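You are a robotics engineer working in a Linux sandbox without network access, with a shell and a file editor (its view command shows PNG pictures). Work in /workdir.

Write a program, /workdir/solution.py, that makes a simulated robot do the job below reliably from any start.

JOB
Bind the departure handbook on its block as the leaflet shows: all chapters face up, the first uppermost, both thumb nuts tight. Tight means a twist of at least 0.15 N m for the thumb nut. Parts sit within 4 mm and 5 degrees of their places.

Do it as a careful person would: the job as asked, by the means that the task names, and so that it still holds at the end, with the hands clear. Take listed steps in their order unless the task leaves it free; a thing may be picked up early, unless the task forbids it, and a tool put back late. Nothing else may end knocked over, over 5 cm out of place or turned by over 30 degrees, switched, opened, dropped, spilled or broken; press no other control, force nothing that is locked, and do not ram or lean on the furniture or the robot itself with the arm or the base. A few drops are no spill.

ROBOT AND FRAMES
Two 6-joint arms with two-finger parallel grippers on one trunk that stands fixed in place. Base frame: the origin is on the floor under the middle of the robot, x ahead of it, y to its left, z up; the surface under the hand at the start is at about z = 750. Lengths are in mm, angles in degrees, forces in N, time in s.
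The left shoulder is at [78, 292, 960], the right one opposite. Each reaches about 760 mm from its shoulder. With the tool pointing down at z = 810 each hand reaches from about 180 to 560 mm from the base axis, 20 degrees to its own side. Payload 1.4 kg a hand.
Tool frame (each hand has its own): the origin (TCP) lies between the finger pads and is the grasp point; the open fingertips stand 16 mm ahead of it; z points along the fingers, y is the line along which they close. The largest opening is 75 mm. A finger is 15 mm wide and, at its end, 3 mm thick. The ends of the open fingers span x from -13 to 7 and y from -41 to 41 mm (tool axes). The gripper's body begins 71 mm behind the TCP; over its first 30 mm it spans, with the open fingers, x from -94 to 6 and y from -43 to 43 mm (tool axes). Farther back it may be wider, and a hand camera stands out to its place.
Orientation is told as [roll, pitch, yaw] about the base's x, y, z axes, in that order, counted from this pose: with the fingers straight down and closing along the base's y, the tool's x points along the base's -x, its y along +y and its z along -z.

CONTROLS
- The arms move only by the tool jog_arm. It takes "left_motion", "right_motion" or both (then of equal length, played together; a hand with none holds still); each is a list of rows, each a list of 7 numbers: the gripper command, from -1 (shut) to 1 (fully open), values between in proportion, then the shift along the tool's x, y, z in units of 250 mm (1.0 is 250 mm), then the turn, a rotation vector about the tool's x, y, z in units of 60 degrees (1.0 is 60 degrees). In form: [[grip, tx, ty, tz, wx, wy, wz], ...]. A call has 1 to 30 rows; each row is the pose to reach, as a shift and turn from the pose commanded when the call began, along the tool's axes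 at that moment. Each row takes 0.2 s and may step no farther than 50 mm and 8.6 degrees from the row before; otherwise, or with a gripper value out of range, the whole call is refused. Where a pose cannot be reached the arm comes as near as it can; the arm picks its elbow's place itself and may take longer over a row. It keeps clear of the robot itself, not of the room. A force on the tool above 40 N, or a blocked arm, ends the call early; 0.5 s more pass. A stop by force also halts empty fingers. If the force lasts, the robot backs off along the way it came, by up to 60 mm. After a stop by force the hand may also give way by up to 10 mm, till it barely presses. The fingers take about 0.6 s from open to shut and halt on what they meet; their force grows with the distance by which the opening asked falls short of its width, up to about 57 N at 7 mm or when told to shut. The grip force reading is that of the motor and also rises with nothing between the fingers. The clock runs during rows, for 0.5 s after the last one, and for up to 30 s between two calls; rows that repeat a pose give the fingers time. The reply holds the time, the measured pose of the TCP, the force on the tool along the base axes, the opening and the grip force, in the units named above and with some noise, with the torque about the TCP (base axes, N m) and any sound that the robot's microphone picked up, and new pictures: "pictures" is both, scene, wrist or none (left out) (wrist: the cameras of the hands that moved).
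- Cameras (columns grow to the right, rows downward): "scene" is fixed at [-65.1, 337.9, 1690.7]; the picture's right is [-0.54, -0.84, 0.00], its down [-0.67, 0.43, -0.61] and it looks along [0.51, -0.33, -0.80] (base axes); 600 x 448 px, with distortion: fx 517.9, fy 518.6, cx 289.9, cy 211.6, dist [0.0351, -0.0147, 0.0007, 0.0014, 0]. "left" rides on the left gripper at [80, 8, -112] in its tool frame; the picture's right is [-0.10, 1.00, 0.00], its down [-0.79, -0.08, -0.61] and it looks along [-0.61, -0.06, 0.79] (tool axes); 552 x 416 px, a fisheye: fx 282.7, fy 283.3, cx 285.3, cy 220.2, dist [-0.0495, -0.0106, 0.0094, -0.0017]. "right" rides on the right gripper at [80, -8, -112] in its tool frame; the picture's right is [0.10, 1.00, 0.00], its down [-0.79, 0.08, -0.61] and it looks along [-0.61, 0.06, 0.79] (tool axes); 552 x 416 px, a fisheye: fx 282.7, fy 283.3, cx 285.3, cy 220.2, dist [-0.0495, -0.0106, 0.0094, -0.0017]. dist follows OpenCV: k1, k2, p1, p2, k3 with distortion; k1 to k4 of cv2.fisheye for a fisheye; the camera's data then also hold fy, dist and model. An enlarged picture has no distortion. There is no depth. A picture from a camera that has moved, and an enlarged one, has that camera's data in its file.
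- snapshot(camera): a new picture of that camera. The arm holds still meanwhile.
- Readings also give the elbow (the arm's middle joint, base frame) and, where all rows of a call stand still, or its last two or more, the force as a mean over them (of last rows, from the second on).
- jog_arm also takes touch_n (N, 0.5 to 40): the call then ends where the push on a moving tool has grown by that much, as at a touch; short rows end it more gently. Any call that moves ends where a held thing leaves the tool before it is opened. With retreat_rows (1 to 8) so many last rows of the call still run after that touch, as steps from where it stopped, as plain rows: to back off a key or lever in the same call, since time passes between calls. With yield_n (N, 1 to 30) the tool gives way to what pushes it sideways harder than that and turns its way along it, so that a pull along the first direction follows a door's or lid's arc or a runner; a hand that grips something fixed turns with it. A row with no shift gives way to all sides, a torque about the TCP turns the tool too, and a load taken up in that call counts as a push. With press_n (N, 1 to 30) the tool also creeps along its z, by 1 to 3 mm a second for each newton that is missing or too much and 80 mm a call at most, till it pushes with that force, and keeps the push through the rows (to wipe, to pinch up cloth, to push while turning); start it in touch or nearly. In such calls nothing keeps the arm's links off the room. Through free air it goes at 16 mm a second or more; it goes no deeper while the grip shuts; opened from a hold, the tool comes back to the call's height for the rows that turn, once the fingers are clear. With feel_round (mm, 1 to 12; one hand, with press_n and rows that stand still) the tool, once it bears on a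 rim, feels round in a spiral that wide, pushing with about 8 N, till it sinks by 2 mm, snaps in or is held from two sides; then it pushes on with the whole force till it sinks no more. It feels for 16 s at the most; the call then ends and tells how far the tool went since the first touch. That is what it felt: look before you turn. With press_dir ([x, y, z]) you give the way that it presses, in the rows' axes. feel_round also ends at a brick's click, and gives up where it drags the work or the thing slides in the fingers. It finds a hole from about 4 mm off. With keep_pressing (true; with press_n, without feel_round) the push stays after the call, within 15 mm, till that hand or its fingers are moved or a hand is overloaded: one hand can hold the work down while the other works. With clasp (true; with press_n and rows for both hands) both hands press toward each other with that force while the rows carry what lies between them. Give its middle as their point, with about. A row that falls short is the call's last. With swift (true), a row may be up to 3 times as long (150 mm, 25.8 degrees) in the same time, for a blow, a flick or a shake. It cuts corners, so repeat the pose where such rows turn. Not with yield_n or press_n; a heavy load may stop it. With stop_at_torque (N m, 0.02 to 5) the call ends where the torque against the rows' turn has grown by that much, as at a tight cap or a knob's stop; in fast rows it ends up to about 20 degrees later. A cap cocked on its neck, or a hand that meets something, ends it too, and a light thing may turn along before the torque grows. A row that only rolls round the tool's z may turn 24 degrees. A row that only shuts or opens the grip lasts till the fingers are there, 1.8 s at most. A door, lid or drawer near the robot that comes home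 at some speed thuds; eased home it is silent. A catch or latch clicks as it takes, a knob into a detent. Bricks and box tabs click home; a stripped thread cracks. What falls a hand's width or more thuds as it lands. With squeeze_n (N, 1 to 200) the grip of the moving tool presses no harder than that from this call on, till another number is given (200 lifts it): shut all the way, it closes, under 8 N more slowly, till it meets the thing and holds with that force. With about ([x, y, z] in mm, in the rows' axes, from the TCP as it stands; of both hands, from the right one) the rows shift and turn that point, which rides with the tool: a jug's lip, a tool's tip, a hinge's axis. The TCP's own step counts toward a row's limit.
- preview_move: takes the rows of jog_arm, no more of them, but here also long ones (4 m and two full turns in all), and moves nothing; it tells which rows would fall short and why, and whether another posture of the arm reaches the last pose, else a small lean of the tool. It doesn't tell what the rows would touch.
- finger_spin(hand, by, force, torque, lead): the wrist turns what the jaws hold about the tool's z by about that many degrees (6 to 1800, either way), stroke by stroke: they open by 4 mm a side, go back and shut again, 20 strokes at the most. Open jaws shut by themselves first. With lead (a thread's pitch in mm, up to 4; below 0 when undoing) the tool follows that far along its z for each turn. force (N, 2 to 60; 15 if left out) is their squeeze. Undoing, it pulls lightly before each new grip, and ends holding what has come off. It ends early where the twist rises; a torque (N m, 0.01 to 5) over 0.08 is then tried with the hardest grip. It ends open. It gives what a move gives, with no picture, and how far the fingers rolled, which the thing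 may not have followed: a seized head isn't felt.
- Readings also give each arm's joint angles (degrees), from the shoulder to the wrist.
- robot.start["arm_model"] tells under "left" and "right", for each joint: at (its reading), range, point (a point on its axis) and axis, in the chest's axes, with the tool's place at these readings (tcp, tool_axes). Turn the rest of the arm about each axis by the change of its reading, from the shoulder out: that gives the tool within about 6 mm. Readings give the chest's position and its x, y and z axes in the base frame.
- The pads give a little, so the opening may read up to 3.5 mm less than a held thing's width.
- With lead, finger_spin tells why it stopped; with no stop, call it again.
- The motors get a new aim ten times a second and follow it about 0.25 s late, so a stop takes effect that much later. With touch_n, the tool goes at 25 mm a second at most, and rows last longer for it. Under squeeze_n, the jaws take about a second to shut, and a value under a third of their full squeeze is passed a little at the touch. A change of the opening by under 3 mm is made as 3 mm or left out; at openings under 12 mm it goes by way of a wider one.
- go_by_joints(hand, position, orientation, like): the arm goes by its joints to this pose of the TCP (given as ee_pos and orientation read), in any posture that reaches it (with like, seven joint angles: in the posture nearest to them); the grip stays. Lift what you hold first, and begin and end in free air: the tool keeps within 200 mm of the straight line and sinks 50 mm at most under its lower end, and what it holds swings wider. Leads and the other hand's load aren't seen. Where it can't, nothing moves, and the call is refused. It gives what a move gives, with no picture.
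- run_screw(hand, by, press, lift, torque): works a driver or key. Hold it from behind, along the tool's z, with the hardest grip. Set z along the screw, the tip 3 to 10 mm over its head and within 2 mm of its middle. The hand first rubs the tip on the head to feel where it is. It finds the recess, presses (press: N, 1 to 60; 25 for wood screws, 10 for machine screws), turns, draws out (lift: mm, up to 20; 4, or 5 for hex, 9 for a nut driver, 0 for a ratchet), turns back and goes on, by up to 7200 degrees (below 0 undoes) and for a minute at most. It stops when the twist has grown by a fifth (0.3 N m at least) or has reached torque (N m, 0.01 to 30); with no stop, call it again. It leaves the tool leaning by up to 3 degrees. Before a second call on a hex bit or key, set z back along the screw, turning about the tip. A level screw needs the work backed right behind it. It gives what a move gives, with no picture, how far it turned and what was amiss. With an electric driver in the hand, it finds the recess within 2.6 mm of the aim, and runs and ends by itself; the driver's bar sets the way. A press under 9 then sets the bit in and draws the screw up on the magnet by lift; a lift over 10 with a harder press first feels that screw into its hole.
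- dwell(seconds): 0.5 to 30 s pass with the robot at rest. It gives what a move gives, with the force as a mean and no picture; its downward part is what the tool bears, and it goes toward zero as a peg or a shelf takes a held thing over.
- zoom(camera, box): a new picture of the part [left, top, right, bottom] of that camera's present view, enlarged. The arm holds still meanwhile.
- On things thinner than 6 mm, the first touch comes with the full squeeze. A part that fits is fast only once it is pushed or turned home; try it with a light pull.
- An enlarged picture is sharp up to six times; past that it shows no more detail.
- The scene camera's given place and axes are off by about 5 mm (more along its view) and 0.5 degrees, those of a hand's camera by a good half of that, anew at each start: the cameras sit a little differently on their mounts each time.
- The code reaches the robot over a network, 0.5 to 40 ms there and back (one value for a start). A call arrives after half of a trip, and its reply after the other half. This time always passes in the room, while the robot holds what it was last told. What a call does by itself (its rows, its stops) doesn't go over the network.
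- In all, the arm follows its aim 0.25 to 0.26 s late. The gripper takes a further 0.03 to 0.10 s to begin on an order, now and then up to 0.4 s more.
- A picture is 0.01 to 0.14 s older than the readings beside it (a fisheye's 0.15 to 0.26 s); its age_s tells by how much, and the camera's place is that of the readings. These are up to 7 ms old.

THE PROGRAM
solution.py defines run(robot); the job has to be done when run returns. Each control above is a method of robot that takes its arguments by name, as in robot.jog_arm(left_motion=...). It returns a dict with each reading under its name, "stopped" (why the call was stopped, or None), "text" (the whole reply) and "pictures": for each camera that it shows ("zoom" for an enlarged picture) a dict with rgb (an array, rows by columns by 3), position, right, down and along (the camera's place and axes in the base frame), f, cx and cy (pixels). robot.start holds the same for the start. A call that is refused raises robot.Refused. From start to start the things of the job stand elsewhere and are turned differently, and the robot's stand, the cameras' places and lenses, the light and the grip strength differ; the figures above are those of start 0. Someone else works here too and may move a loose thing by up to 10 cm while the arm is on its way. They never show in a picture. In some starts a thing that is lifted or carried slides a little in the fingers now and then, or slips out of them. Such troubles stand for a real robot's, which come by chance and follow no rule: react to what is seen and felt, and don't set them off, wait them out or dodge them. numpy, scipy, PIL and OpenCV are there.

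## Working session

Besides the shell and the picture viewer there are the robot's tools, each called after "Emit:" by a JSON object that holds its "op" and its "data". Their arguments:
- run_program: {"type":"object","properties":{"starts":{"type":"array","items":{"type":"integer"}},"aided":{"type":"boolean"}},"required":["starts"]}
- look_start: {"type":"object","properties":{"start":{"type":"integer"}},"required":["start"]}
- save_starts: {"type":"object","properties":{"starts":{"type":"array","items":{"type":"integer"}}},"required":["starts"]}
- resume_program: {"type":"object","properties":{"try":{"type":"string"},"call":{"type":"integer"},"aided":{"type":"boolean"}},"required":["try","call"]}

Start 0 reads:
time_s: 0.0
left_ee_pos: [276.9, 190.8, 1020.1]
left_orientation: [0.0, -0.6, -0.4]
left_wrist_force: [0.6, -0.3, -0.2]
left_moment: [-0.03, -0.01, 0.02]
left_grip_width: 74.9
left_gripper_force: 0.1
left_joint angles: [22.9, 2.4, 0.0, 92.8, 84.2, 90.2, 22.5]
left_elbow: [89.0, 287.8, 1223.8]
right_ee_pos: [285.9, -424.4, 1018.1]
right_orientation: [0.6, 1.0, -0.9]
right_wrist_force: [0.4, 0.2, 0.4]
right_moment: [0.02, -0.04, 0.0]
right_grip_width: 74.9
right_gripper_force: 0.1
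right_joint angles: [-24.9, 7.1, 0.0, 88.5, 85.5, 89.9, -24.0]
right_elbow: [108.0, -321.9, 1221.9]
chest position: [0.0, 0.2, 960.0]
chest axes: [[1.0, -0.0004, 0.0], [0.0004, 1.0, 0.0], [0.0, 0.0, 1.0]]
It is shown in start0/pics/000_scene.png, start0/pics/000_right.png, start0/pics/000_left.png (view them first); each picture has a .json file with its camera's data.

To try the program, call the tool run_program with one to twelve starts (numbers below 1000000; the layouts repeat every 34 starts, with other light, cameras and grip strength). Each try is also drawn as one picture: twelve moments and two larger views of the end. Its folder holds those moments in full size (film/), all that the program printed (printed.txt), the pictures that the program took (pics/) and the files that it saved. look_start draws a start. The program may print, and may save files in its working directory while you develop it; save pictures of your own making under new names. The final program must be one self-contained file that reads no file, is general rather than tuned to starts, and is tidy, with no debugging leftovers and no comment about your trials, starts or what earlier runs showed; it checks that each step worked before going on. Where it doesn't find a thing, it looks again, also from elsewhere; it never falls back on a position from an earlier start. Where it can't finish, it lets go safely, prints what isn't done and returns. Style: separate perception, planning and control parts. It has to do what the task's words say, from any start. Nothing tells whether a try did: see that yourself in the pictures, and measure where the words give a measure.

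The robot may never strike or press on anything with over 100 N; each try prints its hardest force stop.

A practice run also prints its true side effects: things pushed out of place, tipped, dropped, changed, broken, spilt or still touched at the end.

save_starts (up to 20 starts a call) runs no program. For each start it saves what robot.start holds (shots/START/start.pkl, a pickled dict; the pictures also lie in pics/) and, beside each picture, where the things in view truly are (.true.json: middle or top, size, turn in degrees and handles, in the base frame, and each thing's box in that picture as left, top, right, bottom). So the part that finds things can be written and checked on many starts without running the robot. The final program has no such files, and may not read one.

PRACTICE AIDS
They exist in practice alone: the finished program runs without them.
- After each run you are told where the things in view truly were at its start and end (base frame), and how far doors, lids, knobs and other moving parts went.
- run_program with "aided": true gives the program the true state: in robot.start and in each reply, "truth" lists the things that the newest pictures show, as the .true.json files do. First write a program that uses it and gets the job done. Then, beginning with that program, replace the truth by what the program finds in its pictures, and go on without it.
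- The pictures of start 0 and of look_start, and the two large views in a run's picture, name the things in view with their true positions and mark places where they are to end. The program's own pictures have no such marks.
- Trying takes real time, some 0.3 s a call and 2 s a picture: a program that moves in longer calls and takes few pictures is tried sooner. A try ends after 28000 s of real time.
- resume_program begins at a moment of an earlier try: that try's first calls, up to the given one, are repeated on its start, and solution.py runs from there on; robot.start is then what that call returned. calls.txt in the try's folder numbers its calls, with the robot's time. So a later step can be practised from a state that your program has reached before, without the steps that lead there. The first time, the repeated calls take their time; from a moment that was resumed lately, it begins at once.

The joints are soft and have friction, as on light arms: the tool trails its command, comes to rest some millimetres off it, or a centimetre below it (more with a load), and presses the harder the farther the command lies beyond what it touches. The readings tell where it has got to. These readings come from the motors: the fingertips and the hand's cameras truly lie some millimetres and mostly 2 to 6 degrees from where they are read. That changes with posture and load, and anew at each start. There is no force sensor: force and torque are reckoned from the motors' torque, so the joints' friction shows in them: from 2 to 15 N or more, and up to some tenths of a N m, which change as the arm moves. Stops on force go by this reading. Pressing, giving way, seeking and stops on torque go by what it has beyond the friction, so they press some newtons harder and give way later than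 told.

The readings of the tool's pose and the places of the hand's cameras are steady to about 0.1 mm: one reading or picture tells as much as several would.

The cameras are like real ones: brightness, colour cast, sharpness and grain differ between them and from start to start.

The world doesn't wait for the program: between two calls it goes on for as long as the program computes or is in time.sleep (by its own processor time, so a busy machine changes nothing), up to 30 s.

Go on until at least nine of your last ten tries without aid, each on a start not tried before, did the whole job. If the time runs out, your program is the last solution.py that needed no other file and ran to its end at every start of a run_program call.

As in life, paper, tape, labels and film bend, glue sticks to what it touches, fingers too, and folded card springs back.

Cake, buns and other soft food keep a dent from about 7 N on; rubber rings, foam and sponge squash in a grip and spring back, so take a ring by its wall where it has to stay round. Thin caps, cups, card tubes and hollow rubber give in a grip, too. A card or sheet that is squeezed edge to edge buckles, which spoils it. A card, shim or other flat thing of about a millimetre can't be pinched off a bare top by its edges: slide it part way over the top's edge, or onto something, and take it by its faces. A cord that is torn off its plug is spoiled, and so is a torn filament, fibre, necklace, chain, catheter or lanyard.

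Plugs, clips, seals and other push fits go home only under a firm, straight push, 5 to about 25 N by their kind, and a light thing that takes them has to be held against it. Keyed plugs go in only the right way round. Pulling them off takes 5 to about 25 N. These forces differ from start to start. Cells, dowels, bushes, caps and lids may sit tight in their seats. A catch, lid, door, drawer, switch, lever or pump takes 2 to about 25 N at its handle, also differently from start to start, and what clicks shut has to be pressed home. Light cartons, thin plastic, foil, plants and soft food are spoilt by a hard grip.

```bash
cd /workdir; ls -laR . | head -50; cat start0/pics/*.json; nproc; free -g; python3 -V
```

```text
.:
total 16
drwxr-xr-x  4 agent agent 4096 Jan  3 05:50 .
drwxr-xr-x 22 root  root  4096 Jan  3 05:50 ..
drwxr-xr-x  2 agent agent 4096 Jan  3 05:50 pics
drwxr-xr-x  3 agent agent 4096 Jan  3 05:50 start0

./pics:
total 8
drwxr-xr-x 2 agent agent 4096 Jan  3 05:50 .
drwxr-xr-x 4 agent agent 4096 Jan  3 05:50 ..

./start0:
total 12
drwxr-xr-x 3 agent agent 4096 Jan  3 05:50 .
drwxr-xr-x 4 agent agent 4096 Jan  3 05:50 ..
drwxr-xr-x 2 agent agent 4096 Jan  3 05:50 pics

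./start0/pics:
total 1140
drwxr-xr-x 2 agent agent   4096 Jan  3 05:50 .
drwxr-xr-x 3 agent agent   4096 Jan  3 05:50 ..
-rw-r--r-- 1 agent agent    274 Jan  1  1970 000_left.json
-rw-r--r-- 1 agent agent 309450 Jan  1  1970 000_left.png
-rw-r--r-- 1 agent agent    275 Jan  1  1970 000_right.json
-rw-r--r-- 1 agent agent 360046 Jan  1  1970 000_right.png
-rw-r--r-- 1 agent agent    275 Jan  1  1970 000_scene.json
-rw-r--r-- 1 agent agent 472035 Jan  1  1970 000_scene.png
{"position": [196.2, 198.4, 1132.4], "right": [0.1057, 0.9944, 0.0017], "down": [0.7802, -0.084, 0.6199], "along": [0.6166, -0.0641, -0.7847], "f": 282.7, "cx": 285.3, "cy": 220.2, "fy": 283.3, "dist": [-0.0495, -0.0106, 0.0094, -0.0017], "model": "fisheye", "age_s": 0.237}{"position": [208.3, -432.6, 1131.0], "right": [-0.0809, 0.9967, 0.0117], "down": [0.7985, 0.0579, 0.5992], "along": [0.5965, 0.0578, -0.8006], "f": 282.7, "cx": 285.3, "cy": 220.2, "fy": 283.3, "dist": [-0.0495, -0.0106, 0.0094, -0.0017], "model": "fisheye", "age_s": 0.164}{"position": [-65.1, 337.9, 1690.7], "right": [-0.5375, -0.8433, 0.0], "down": [-0.6707, 0.4275, -0.6061], "along": [0.5111, -0.3258, -0.7954], "f": 517.9, "cx": 289.9, "cy": 211.6, "fy": 518.6, "dist": [0.0351, -0.0147, 0.0007, 0.0014, 0], "model": "radial", "age_s": 0.101}2
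               total        used        free      shared  buff/cache   available
Mem:               3           0           3           0           0           3
Swap:              0           0           0
Python 3.13.15
```

View /workdir/start0/pics/000_scene.png

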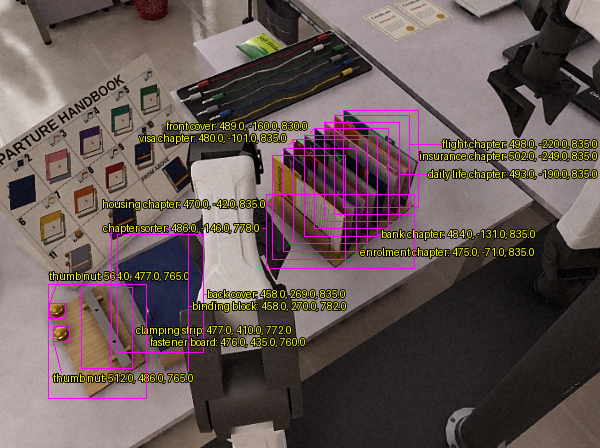

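View /workdir/start0/pics/000_right.png

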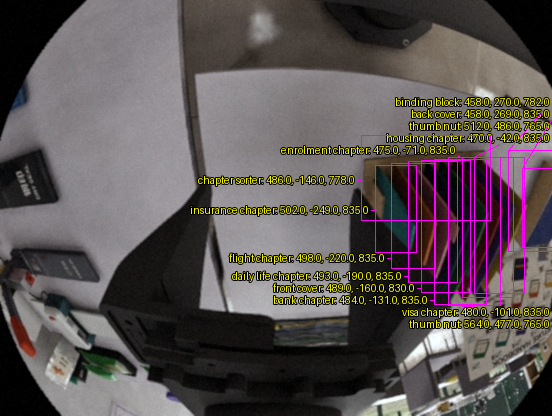

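View /workdir/start0/pics/000_left.png

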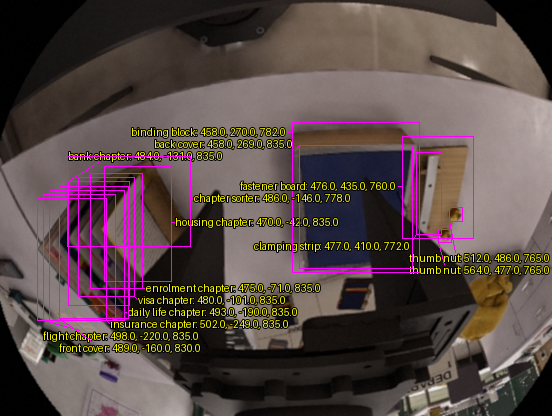

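Emit:
{"op": "save_starts", "data": {"starts": [0,1,2,3,4,5,6,7,8,9,10,11,12,13,14,15,16,17,18,19]}}

```text
shots/0: start.pkl, pics/000_scene.true.json, pics/000_right.true.json, pics/000_left.true.json
shots/1: start.pkl, pics/000_scene.true.json, pics/000_right.true.json, pics/000_left.true.json
shots/2: start.pkl, pics/000_scene.true.json, pics/000_right.true.json, pics/000_left.true.json
shots/3: start.pkl, pics/000_scene.true.json, pics/000_right.true.json, pics/000_left.true.json
shots/4: start.pkl, pics/000_scene.true.json, pics/000_right.true.json, pics/000_left.true.json
shots/5: start.pkl, pics/000_scene.true.json, pics/000_right.true.json, pics/000_left.true.json
shots/6: start.pkl, pics/000_scene.true.json, pics/000_right.true.json, pics/000_left.true.json
shots/7: start.pkl, pics/000_scene.true.json, pics/000_right.true.json, pics/000_left.true.json
shots/8: start.pkl, pics/000_scene.true.json, pics/000_right.true.json, pics/000_left.true.json
shots/9: start.pkl, pics/000_scene.true.json, pics/000_right.true.json, pics/000_left.true.json
shots/10: start.pkl, pics/000_scene.true.json, pics/000_right.true.json, pics/000_left.true.json
shots/11: start.pkl, pics/000_scene.true.json, pics/000_right.true.json, pics/000_left.true.json
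shots/12: start.pkl, pics/000_scene.true.json, pics/000_right.true.json, pics/000_left.true.json
shots/13: start.pkl, pics/000_scene.true.json, pics/000_right.true.json, pics/000_left.true.json
shots/14: start.pkl, pics/000_scene.true.json, pics/000_right.true.json, pics/000_left.true.json
shots/15: start.pkl, pics/000_scene.true.json, pics/000_right.true.json, pics/000_left.true.json
shots/16: start.pkl, pics/000_scene.true.json, pics/000_right.true.json, pics/000_left.true.json
shots/17: start.pkl, pics/000_scene.true.json, pics/000_right.true.json, pics/000_left.true.json
shots/18: start.pkl, pics/000_scene.true.json, pics/000_right.true.json, pics/000_left.true.json
shots/19: start.pkl, pics/000_scene.true.json, pics/000_right.true.json, pics/000_left.true.json
```

Emit:
{"op": "save_starts", "data": {"starts": [20,21,22,23,24,25,26,27,28,29,30,31,32,33]}}

```text
shots/20: start.pkl, pics/000_scene.true.json, pics/000_right.true.json, pics/000_left.true.json
shots/21: start.pkl, pics/000_scene.true.json, pics/000_right.true.json, pics/000_left.true.json
shots/22: start.pkl, pics/000_scene.true.json, pics/000_right.true.json, pics/000_left.true.json
shots/23: start.pkl, pics/000_scene.true.json, pics/000_right.true.json, pics/000_left.true.json
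shots/24: start.pkl, pics/000_scene.true.json, pics/000_right.true.json, pics/000_left.true.json
shots/25: start.pkl, pics/000_scene.true.json, pics/000_right.true.json, pics/000_left.true.json
shots/26: start.pkl, pics/000_scene.true.json, pics/000_right.true.json, pics/000_left.true.json
shots/27: start.pkl, pics/000_scene.true.json, pics/000_right.true.json, pics/000_left.true.json
shots/28: start.pkl, pics/000_scene.true.json, pics/000_right.true.json, pics/000_left.true.json
shots/29: start.pkl, pics/000_scene.true.json, pics/000_right.true.json, pics/000_left.true.json
shots/30: start.pkl, pics/000_scene.true.json, pics/000_right.true.json, pics/000_left.true.json
shots/31: start.pkl, pics/000_scene.true.json, pics/000_right.true.json, pics/000_left.true.json
shots/32: start.pkl, pics/000_scene.true.json, pics/000_right.true.json, pics/000_left.true.json
shots/33: start.pkl, pics/000_scene.true.json, pics/000_right.true.json, pics/000_left.true.json
```

```bash
cd /workdir; ls -R shots/0; python3 -c "
import json
d=json.load(open('shots/0/pics/000_scene.true.json'))
print(type(d))
for t in (d if isinstance(d,list) else d.items()): print(t)
import pickle
s=pickle.load(open('shots/0/start.pkl','rb'))
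for k,v in s.items():
    if k!='pictures': print(k,':',v)
    else:
        for c,p in v.items(): print(c,{a:(b if a!='rgb' else b.shape) for a,b in p.items()})
"; pip list 2>/dev/null
```

```text
shots/0:
pics
start.pkl

shots/0/pics:
000_left.json
000_left.png
000_left.true.json
000_right.json
000_right.png
000_right.true.json
000_scene.json
000_scene.png
000_scene.true.json
<class 'dict'>
('time_s', 0.0)
('things', [{'name': 'daily life chapter', 'centre': [493.0, -190.0, 835.0], 'size': [159.0, 210.0, 4.0], 'yaw': 140.0, 'tilt': 90, 'foot_top_z': [756.0, 915.0], 'box': [324, 122, 399, 221]}, {'name': 'enrolment chapter', 'centre': [475.0, -71.0, 835.0], 'size': [159.0, 210.0, 4.0], 'yaw': 129.0, 'tilt': 90, 'foot_top_z': [756.0, 915.0], 'box': [283, 148, 356, 251]}, {'name': 'insurance chapter', 'centre': [502.0, -249.0, 835.0], 'size': [159.0, 210.0, 4.0], 'yaw': 115.0, 'tilt': 90, 'foot_top_z': [756.0, 915.0], 'box': [343, 110, 418, 207]}, {'name': 'bank chapter', 'centre': [484.0, -131.0, 835.0], 'size': [159.0, 210.0, 4.0], 'yaw': 99.0, 'tilt': 90, 'foot_top_z': [756.0, 915.0], 'box': [304, 135, 377, 236]}, {'name': 'housing chapter', 'centre': [470.0, -42.0, 835.0], 'size': [159.0, 210.0, 4.0], 'yaw': 82.0, 'tilt': 90, 'foot_top_z': [756.0, 915.0], 'box': [272, 155, 345, 259]}, {'name': 'flight chapter', 'centre': [498.0, -220.0, 835.0], 'size': [159.0, 210.0, 4.0], 'yaw': 68.0, 'tilt': 90, 'foot_top_z': [756.0, 915.0], 'box': [334, 115, 409, 214]}, {'name': 'visa chapter', 'centre': [480.0, -101.0, 835.0], 'size': [159.0, 210.0, 4.0], 'yaw': 57.0, 'tilt': 90, 'foot_top_z': [756.0, 915.0], 'box': [293, 139, 367, 243]}, {'name': 'front cover', 'centre': [489.0, -160.0, 830.0], 'size': [148.0, 210.0, 3.0], 'yaw': 99.0, 'tilt': 90, 'foot_top_z': [756.0, 904.0], 'box':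 [314, 128, 388, 228]}, {'name': 'clamping strip', 'centre': [477.0, 410.0, 772.0], 'size': [18.0, 190.0, 4.0], 'yaw': -86.0, 'tilt': 0, 'foot_top_z': [770.0, 774.0], 'box': [81, 287, 132, 368]}, {'name': 'thumb nut', 'centre': [512.0, 486.0, 765.0], 'size': [25.0, 25.0, 14.0], 'yaw': -105.0, 'tilt': 0, 'foot_top_z': [758.0, 772.0], 'box': [53, 326, 69, 341]}, {'name': 'thumb nut', 'centre': [564.0, 477.0, 765.0], 'size': [25.0, 25.0, 14.0], 'yaw': -174.0, 'tilt': 0, 'foot_top_z': [758.0, 772.0], 'box': [49, 303, 65, 318]}, {'name': 'back cover', 'centre': [458.0, 269.0, 835.0], 'size': [148.0, 210.0, 50.0], 'yaw': -90.0, 'tilt': 0, 'foot_top_z': [810.0, 859.0], 'box': [117, 234, 203, 352]}, {'name': 'binding block', 'centre': [458.0, 270.0, 782.0], 'size': [164.0, 228.0, 63.0], 'yaw': -90.0, 'tilt': 0, 'foot_top_z': [750.0, 813.0], 'box': [111, 228, 188, 371]}, {'name': 'fastener board', 'centre': [476.0, 435.0, 760.0], 'size': [110.0, 200.0, 20.0], 'yaw': -86.0, 'tilt': 0, 'foot_top_z': [750.0, 770.0], 'box': [48, 284, 146, 398]}, {'name': 'chapter sorter', 'centre': [486.0, -146.0, 778.0], 'size': [250.0, 230.0, 56.0], 'yaw': -81.0, 'tilt': 0, 'foot_top_z': [750.0, 806.0], 'box': [266, 194, 414, 268]}])
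stopped : None
text : time_s: 0.0
left_ee_pos: [276.9, 190.8, 1020.1]
left_orientation: [0.0, -0.6, -0.4]
left_wrist_force: [0.6, -0.3, -0.2]
left_moment: [-0.03, -0.01, 0.02]
left_grip_width: 74.9
left_gripper_force: 0.1
left_joint angles: [22.9, 2.4, 0.0, 92.8, 84.2, 90.2, 22.5]
left_elbow: [89.0, 287.8, 1223.8]
right_ee_pos: [285.9, -424.4, 1018.1]
right_orientation: [0.6, 1.0, -0.9]
right_wrist_force: [0.4, 0.2, 0.4]
right_moment: [0.02, -0.04, 0.0]
right_grip_width: 74.9
right_gripper_force: 0.1
right_joint angles: [-24.9, 7.1, 0.0, 88.5, 85.5, 89.9, -24.0]
right_elbow: [108.0, -321.9, 1221.9]
chest position: [0.0, 0.2, 960.0]
chest axes: [[1.0, -0.0004, 0.0], [0.0004, 1.0, 0.0], [0.0, 0.0, 1.0]]
time_s : 0.0
left_ee_pos : [276.9, 190.8, 1020.1]
left_orientation : [0.0, -0.6, -0.4]
left_wrist_force : [0.6, -0.3, -0.2]
left_moment : [-0.03, -0.01, 0.02]
left_grip_width : 74.9
left_gripper_force : 0.1
left_joint angles : [22.9, 2.4, 0.0, 92.8, 84.2, 90.2, 22.5]
left_elbow : [89.0, 287.8, 1223.8]
right_ee_pos : [285.9, -424.4, 1018.1]
right_orientation : [0.6, 1.0, -0.9]
right_wrist_force : [0.4, 0.2, 0.4]
right_moment : [0.02, -0.04, 0.0]
right_grip_width : 74.9
right_gripper_force : 0.1
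right_joint angles : [-24.9, 7.1, 0.0, 88.5, 85.5, 89.9, -24.0]
right_elbow : [108.0, -321.9, 1221.9]
chest position : [0.0, 0.2, 960.0]
chest axes : [[1.0, -0.0004, 0.0], [0.0004, 1.0, 0.0], [0.0, 0.0, 1.0]]
scene {'position': array([ -65.1,  337.9, 1690.7]), 'right': array([-0.5375, -0.8433,  0.    ]), 'down': array([-0.6707,  0.4275, -0.6061]), 'along': array([ 0.5111, -0.3258, -0.7954]), 'f': 517.9, 'cx': 289.9, 'cy': 211.6, 'fy': 518.6, 'dist': array([ 0.0351, -0.0147,  0.0007,  0.0014,  0.    ]), 'model': 'radial', 'age_s': 0.101, 'rgb': (448, 600, 3)}
right {'position': array([ 208.3, -432.6, 1131. ]), 'right': array([-0.0809,  0.9967,  0.0117]), 'down': array([0.7985, 0.0579, 0.5992]), 'along': array([ 0.5965,  0.0578, -0.8006]), 'f': 282.7, 'cx': 285.3, 'cy': 220.2, 'fy': 283.3, 'dist': array([-0.0495, -0.0106,  0.0094, -0.0017]), 'model': 'fisheye', 'age_s': 0.164, 'rgb': (416, 552, 3)}
left {'position': array([ 196.2,  198.4, 1132.4]), 'right': array([0.1057, 0.9944, 0.0017]), 'down': array([ 0.7802, -0.084 ,  0.6199]), 'along': array([ 0.6166, -0.0641, -0.7847]), 'f': 282.7, 'cx': 285.3, 'cy': 220.2, 'fy': 283.3, 'dist': array([-0.0495, -0.0106,  0.0094, -0.0017]), 'model': 'fisheye', 'age_s': 0.237, 'rgb': (416, 552, 3)}
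arm_model : {'left': {'at': [22.9, 2.45, 0.0, 92.84, 84.21, 90.24, 22.51], 'range': [[-148.0, 173.0], [-88.0, 118.0], [0.0, 0.0], [2.0, 175.0], [-88.0, 88.0], [2.0, 178.0], [-118.0, 118.0]], 'point': [[60.0, 300.0, -40.9], [78.4, 292.2, 0.0], [78.4, 292.2, 0.0], [88.8, 287.8, 263.8], [318.6, 190.7, 300.9], [355.6, 175.1, 227.3], [319.6, 190.5, 191.6]], 'axis': [[0.0, 0.0, -1.0], [0.389, 0.9212, 0.0], [0.0, 0.0, 0.0], [0.389, 0.9212, 0.0], [0.389, 0.9212, 0.0], [0.9212, -0.389, 0.0087], [-0.0097, -0.0005, 1.0]], 'slides': [False, False, False, False, False, False, False], 'tcp': [276.9, 190.9, 60.2], 'tool_axes': [[-0.9999, 0.0066, -0.0097], [0.0066, 1.0, 0.0006], [0.0097, 0.0005, -1.0]]}, 'right': {'at': [-24.91, 7.11, 0.0, 88.55, 85.48, 89.9, -24.05], 'range': [[-148.0, 173.0], [-88.0, 118.0], [0.0, 0.0], [2.0, 175.0], [-88.0, 88.0], [2.0, 178.0], [-118.0, 118.0]], 'point': [[60.0, -300.0, -40.9], [78.1, -308.4, 0.0], [78.1, -308.4, 0.0], [107.8, -322.2, 262.0], [334.3, -427.4, 297.5], [368.8, -443.4, 222.7], [332.3, -426.4, 188.2]], 'axis': [[0.0, 0.0, 1.0], [0.4212, 0.907, 0.0], [0.0, 0.0, 0.0], [0.4212, 0.907, 0.0], [0.4212, 0.907, 0.0], [-0.9068, 0.4211, 0.0198], [-0.0173, 0.0099, -0.9998]], 'slides': [False, False, False, False, False, False, False], 'tcp': [286.1, -424.5, 58.0], 'tool_axes': [[-0.9997, 0.015, 0.0174], [0.0152, 0.9998, 0.0096], [-0.0173, 0.0099, -0.9998]]}}
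```

```bash
cd /workdir; mkdir -p dev out; cat > dev/mont.py <<'E'
import sys,pickle,cv2,numpy as np
for b in range(0,34,12):
    ims=[]
    for i in range(b,min(b+12,34)):
        s=pickle.load(open(f'shots/{i}/start.pkl','rb'))
        im=s['pictures']['scene']['rgb'][:,:,::-1].copy()
        im=cv2.resize(im,(600,448))
        cv2.putText(im,str(i),(5,25),0,1,(0,255,255),2)
        ims.append(im)
    while len(ims)<12: ims.append(np.zeros_like(ims[0]))
    cv2.imwrite(f'out/m{b}.jpg',np.vstack([np.hstack(ims[r*3:r*3+3]) for r in range(4)]))
E
python3 dev/mont.py
python3 -c "
import json,pickle
for i in range(34):
    d=json.load(open(f'shots/{i}/pics/000_scene.true.json'))
    s=pickle.load(open(f'shots/{i}/start.pkl','rb'))
    T={t['name']:t for t in d['things']}
    print(i,*[(n[:6],T[n]['centre'],T[n]['yaw']) for n in ['binding block','fastener board','chapter sorter'] if n in T], len(d['things']), s['pictures']['scene']['position'],s['pictures']['scene']['f'], s['chest position'])
"
```

```text
0 ('bindin', [458.0, 270.0, 782.0], -90.0) ('fasten', [476.0, 435.0, 760.0], -86.0) ('chapte', [486.0, -146.0, 778.0], -81.0) 15 [ -65.1  337.9 1690.7] 517.9 [0.0, 0.2, 960.0]
1 ('bindin', [458.0, 220.0, 782.0], -90.0) ('fasten', [463.0, 394.0, 760.0], -99.0) ('chapte', [447.0, -198.0, 778.0], -100.0) 15 [ 246.2 -512.4 1747.6] 548.2 [0.0, -0.2, 960.0]
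2 ('bindin', [408.0, 220.0, 782.0], -90.0) ('fasten', [448.0, 432.0, 760.0], -100.0) ('chapte', [374.0, -199.0, 778.0], -90.0) 15 [-473.   778.6 2184.6] 627.5 [0.0, 0.1, 960.0]
3 ('bindin', [408.0, 120.0, 782.0], -90.0) ('fasten', [431.0, 299.0, 760.0], -95.0) ('chapte', [405.0, -305.0, 778.0], -100.0) 15 [  26.6  249.6 2159.6] 627.5 [0.2, 0.0, 960.2]
4 ('bindin', [458.0, 170.0, 782.0], -90.0) ('fasten', [473.0, 354.0, 760.0], -85.0) ('chapte', [485.0, -251.0, 778.0], -76.0) 15 [-129.   422.7 2017.1] 627.5 [0.1, 0.0, 959.9]
5 ('bindin', [408.0, 220.0, 782.0], -90.0) ('fasten', [404.0, 374.0, 760.0], -90.0) ('chapte', [433.0, -193.0, 778.0], -95.0) 15 [-300.8  476.5 1910.3] 627.5 [0.1, 0.1, 960.0]
6 ('bindin', [458.0, 70.0, 782.0], -90.0) ('fasten', [487.0, 255.0, 760.0], -89.0) ('chapte', [494.0, -354.0, 778.0], -93.0) 15 [   2.  -459.2 1681.8] 461.1 [0.1, -0.1, 960.0]
7 ('bindin', [408.0, 170.0, 782.0], -90.0) ('fasten', [446.0, 341.0, 760.0], -100.0) ('chapte', [394.0, -251.0, 778.0], -92.0) 15 [ -684.5 -1453.4  2219.7] 627.5 [-0.2, -0.1, 960.1]
8 ('bindin', [458.0, 70.0, 782.0], -90.0) ('fasten', [443.0, 225.0, 760.0], -91.0) ('chapte', [448.0, -351.0, 778.0], -98.0) 15 [ 169.8 -712.3 1630.8] 473.2 [0.0, 0.1, 960.1]
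9 ('bindin', [408.0, 170.0, 782.0], -90.0) ('fasten', [408.0, 360.0, 760.0], -90.0) ('chapte', [444.0, -246.0, 778.0], -89.0) 15 [ 289.2  531.7 1729.9] 400.4 [-0.2, 0.1, 960.0]
10 ('bindin', [458.0, 70.0, 782.0], -90.0) ('fasten', [463.0, 269.0, 760.0], -96.0) ('chapte', [452.0, -342.0, 778.0], -100.0) 15 [ -49.4  -13.4 2142. ] 627.5 [0.1, 0.0, 960.0]
11 ('bindin', [458.0, 70.0, 782.0], -90.0) ('fasten', [458.0, 263.0, 760.0], -86.0) ('chapte', [471.0, -351.0, 778.0], -85.0) 15 [ 227.2 -870.5 1441.6] 510.2 [0.0, 0.0, 960.1]
12 ('bindin', [408.0, 220.0, 782.0], -90.0) ('fasten', [449.0, 417.0, 760.0], -100.0) ('chapte', [418.0, -195.0, 778.0], -84.0) 15 [-323.9 -482.8 1290.1] 581.1 [-0.1, -0.1, 960.0]
13 ('bindin', [458.0, 120.0, 782.0], -90.0) ('fasten', [515.0, 302.0, 760.0], -90.0) ('chapte', [475.0, -298.0, 778.0], -96.0) 15 [ 368.2 -657.5 1675.8] 503.9 [0.0, 0.1, 960.0]
14 ('bindin', [458.0, 220.0, 782.0], -90.0) ('chapte', [478.0, -200.0, 778.0], -90.0) 14 [ 285.1  697.8 1615. ] 438.2 [-0.0, -0.0, 960.0]
15 ('bindin', [408.0, 70.0, 782.0], -90.0) ('fasten', [421.0, 286.0, 760.0], -102.0) ('chapte', [416.0, -352.0, 778.0], -103.0) 15 [ 141.8  -60.3 1840.7] 504.5 [-0.1, -0.1, 959.8]
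16 ('bindin', [458.0, 170.0, 782.0], -90.0) ('fasten', [463.0, 359.0, 760.0], -108.0) ('chapte', [485.0, -243.0, 778.0], -87.0) 15 [-154.2  892.6 2263.7] 627.5 [0.1, -0.1, 959.9]
17 ('bindin', [408.0, 270.0, 782.0], -90.0) ('fasten', [390.0, 475.0, 760.0], -81.0) ('chapte', [453.0, -154.0, 778.0], -84.0) 16 [-349.9  919.6 2245.3] 627.5 [0.1, -0.0, 959.8]
18 ('bindin', [508.0, 170.0, 782.0], -90.0) ('chapte', [499.0, -251.0, 778.0], -101.0) 14 [ 246.4 -637.6 1636.5] 573.1 [-0.1, 0.0, 960.0]
19 ('bindin', [408.0, 120.0, 782.0], -90.0) ('fasten', [436.0, 311.0, 760.0], -85.0) ('chapte', [453.0, -300.0, 778.0], -80.0) 15 [ 130.5  156.9 1812. ] 492.0 [0.0, 0.0, 960.1]
20 ('bindin', [458.0, 270.0, 782.0], -90.0) ('fasten', [439.0, 433.0, 760.0], -91.0) ('chapte', [454.0, -151.0, 778.0], -86.0) 15 [ 216.3  235.4 1861.2] 514.8 [0.1, 0.2, 959.9]
21 ('bindin', [508.0, 220.0, 782.0], -90.0) ('fasten', [548.0, 398.0, 760.0], -89.0) ('chapte', [487.0, -198.0, 778.0], -97.0) 15 [ 318.6 -651.1 1656.7] 566.3 [-0.0, -0.1, 960.1]
22 ('bindin', [458.0, 170.0, 782.0], -90.0) ('fasten', [455.0, 349.0, 760.0], -93.0) ('chapte', [436.0, -249.0, 778.0], -89.0) 15 [ 230.2  166.8 1867.5] 459.7 [-0.2, -0.1, 960.1]
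23 ('bindin', [458.0, 170.0, 782.0], -90.0) ('fasten', [507.0, 361.0, 760.0], -88.0) ('chapte', [498.0, -248.0, 778.0], -89.0) 15 [  27.6 -482.9 1675. ] 627.5 [-0.1, -0.0, 960.1]
24 ('bindin', [458.0, 120.0, 782.0], -90.0) ('fasten', [480.0, 344.0, 760.0], -87.0) ('chapte', [476.0, -300.0, 778.0], -97.0) 15 [ 373.3  612.1 1608.6] 402.3 [-0.0, -0.1, 960.1]
25 ('bindin', [458.0, 120.0, 782.0], -90.0) ('fasten', [449.0, 320.0, 760.0], -100.0) ('chapte', [452.0, -293.0, 778.0], -76.0) 15 [  -9.5  405.5 1626.7] 505.1 [0.1, -0.1, 960.0]
26 ('bindin', [458.0, 220.0, 782.0], -90.0) ('fasten', [472.0, 453.0, 760.0], -107.0) ('chapte', [462.0, -194.0, 778.0], -84.0) 15 [ 136.1  879.  1895.4] 616.8 [0.2, -0.1, 960.0]
27 ('bindin', [408.0, 120.0, 782.0], -90.0) ('fasten', [396.0, 329.0, 760.0], -92.0) ('chapte', [413.0, -292.0, 778.0], -85.0) 15 [ 201.8 -612.6 1668.5] 492.4 [0.1, 0.2, 960.0]
28 ('bindin', [408.0, 120.0, 782.0], -90.0) ('fasten', [394.0, 318.0, 760.0], -100.0) ('chapte', [399.0, -294.0, 778.0], -87.0) 15 [ 320.2  834.8 1124.9] 503.2 [0.2, 0.1, 959.9]
29 ('bindin', [458.0, 170.0, 782.0], -90.0) ('fasten', [446.0, 375.0, 760.0], -84.0) ('chapte', [493.0, -249.0, 778.0], -71.0) 15 [ 407.8  650.5 1634.1] 399.9 [-0.0, -0.1, 959.9]
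30 ('bindin', [458.0, 270.0, 782.0], -90.0) ('fasten', [458.0, 460.0, 760.0], -90.0) ('chapte', [455.0, -152.0, 778.0], -94.0) 15 [ 197.6  104.6 1874.4] 489.1 [0.1, -0.3, 960.1]
31 ('bindin', [508.0, 220.0, 782.0], -90.0) ('chapte', [519.0, -200.0, 778.0], -90.0) 14 [ 214.3  276.  1837. ] 435.3 [-0.0, -0.0, 960.0]
32 ('bindin', [458.0, 170.0, 782.0], -90.0) ('fasten', [504.0, 382.0, 760.0], -123.0) ('chapte', [430.0, -244.0, 778.0], -91.0) 15 [-272.9  835.  2265.1] 627.5 [0.1, 0.3, 960.0]
33 ('fasten', [554.0, 317.0, 760.0], -101.0) ('chapte', [522.0, -294.0, 778.0], -80.0) 14 [-108.9 -507.9 2042.5] 627.5 [0.1, 0.1, 959.9]
```

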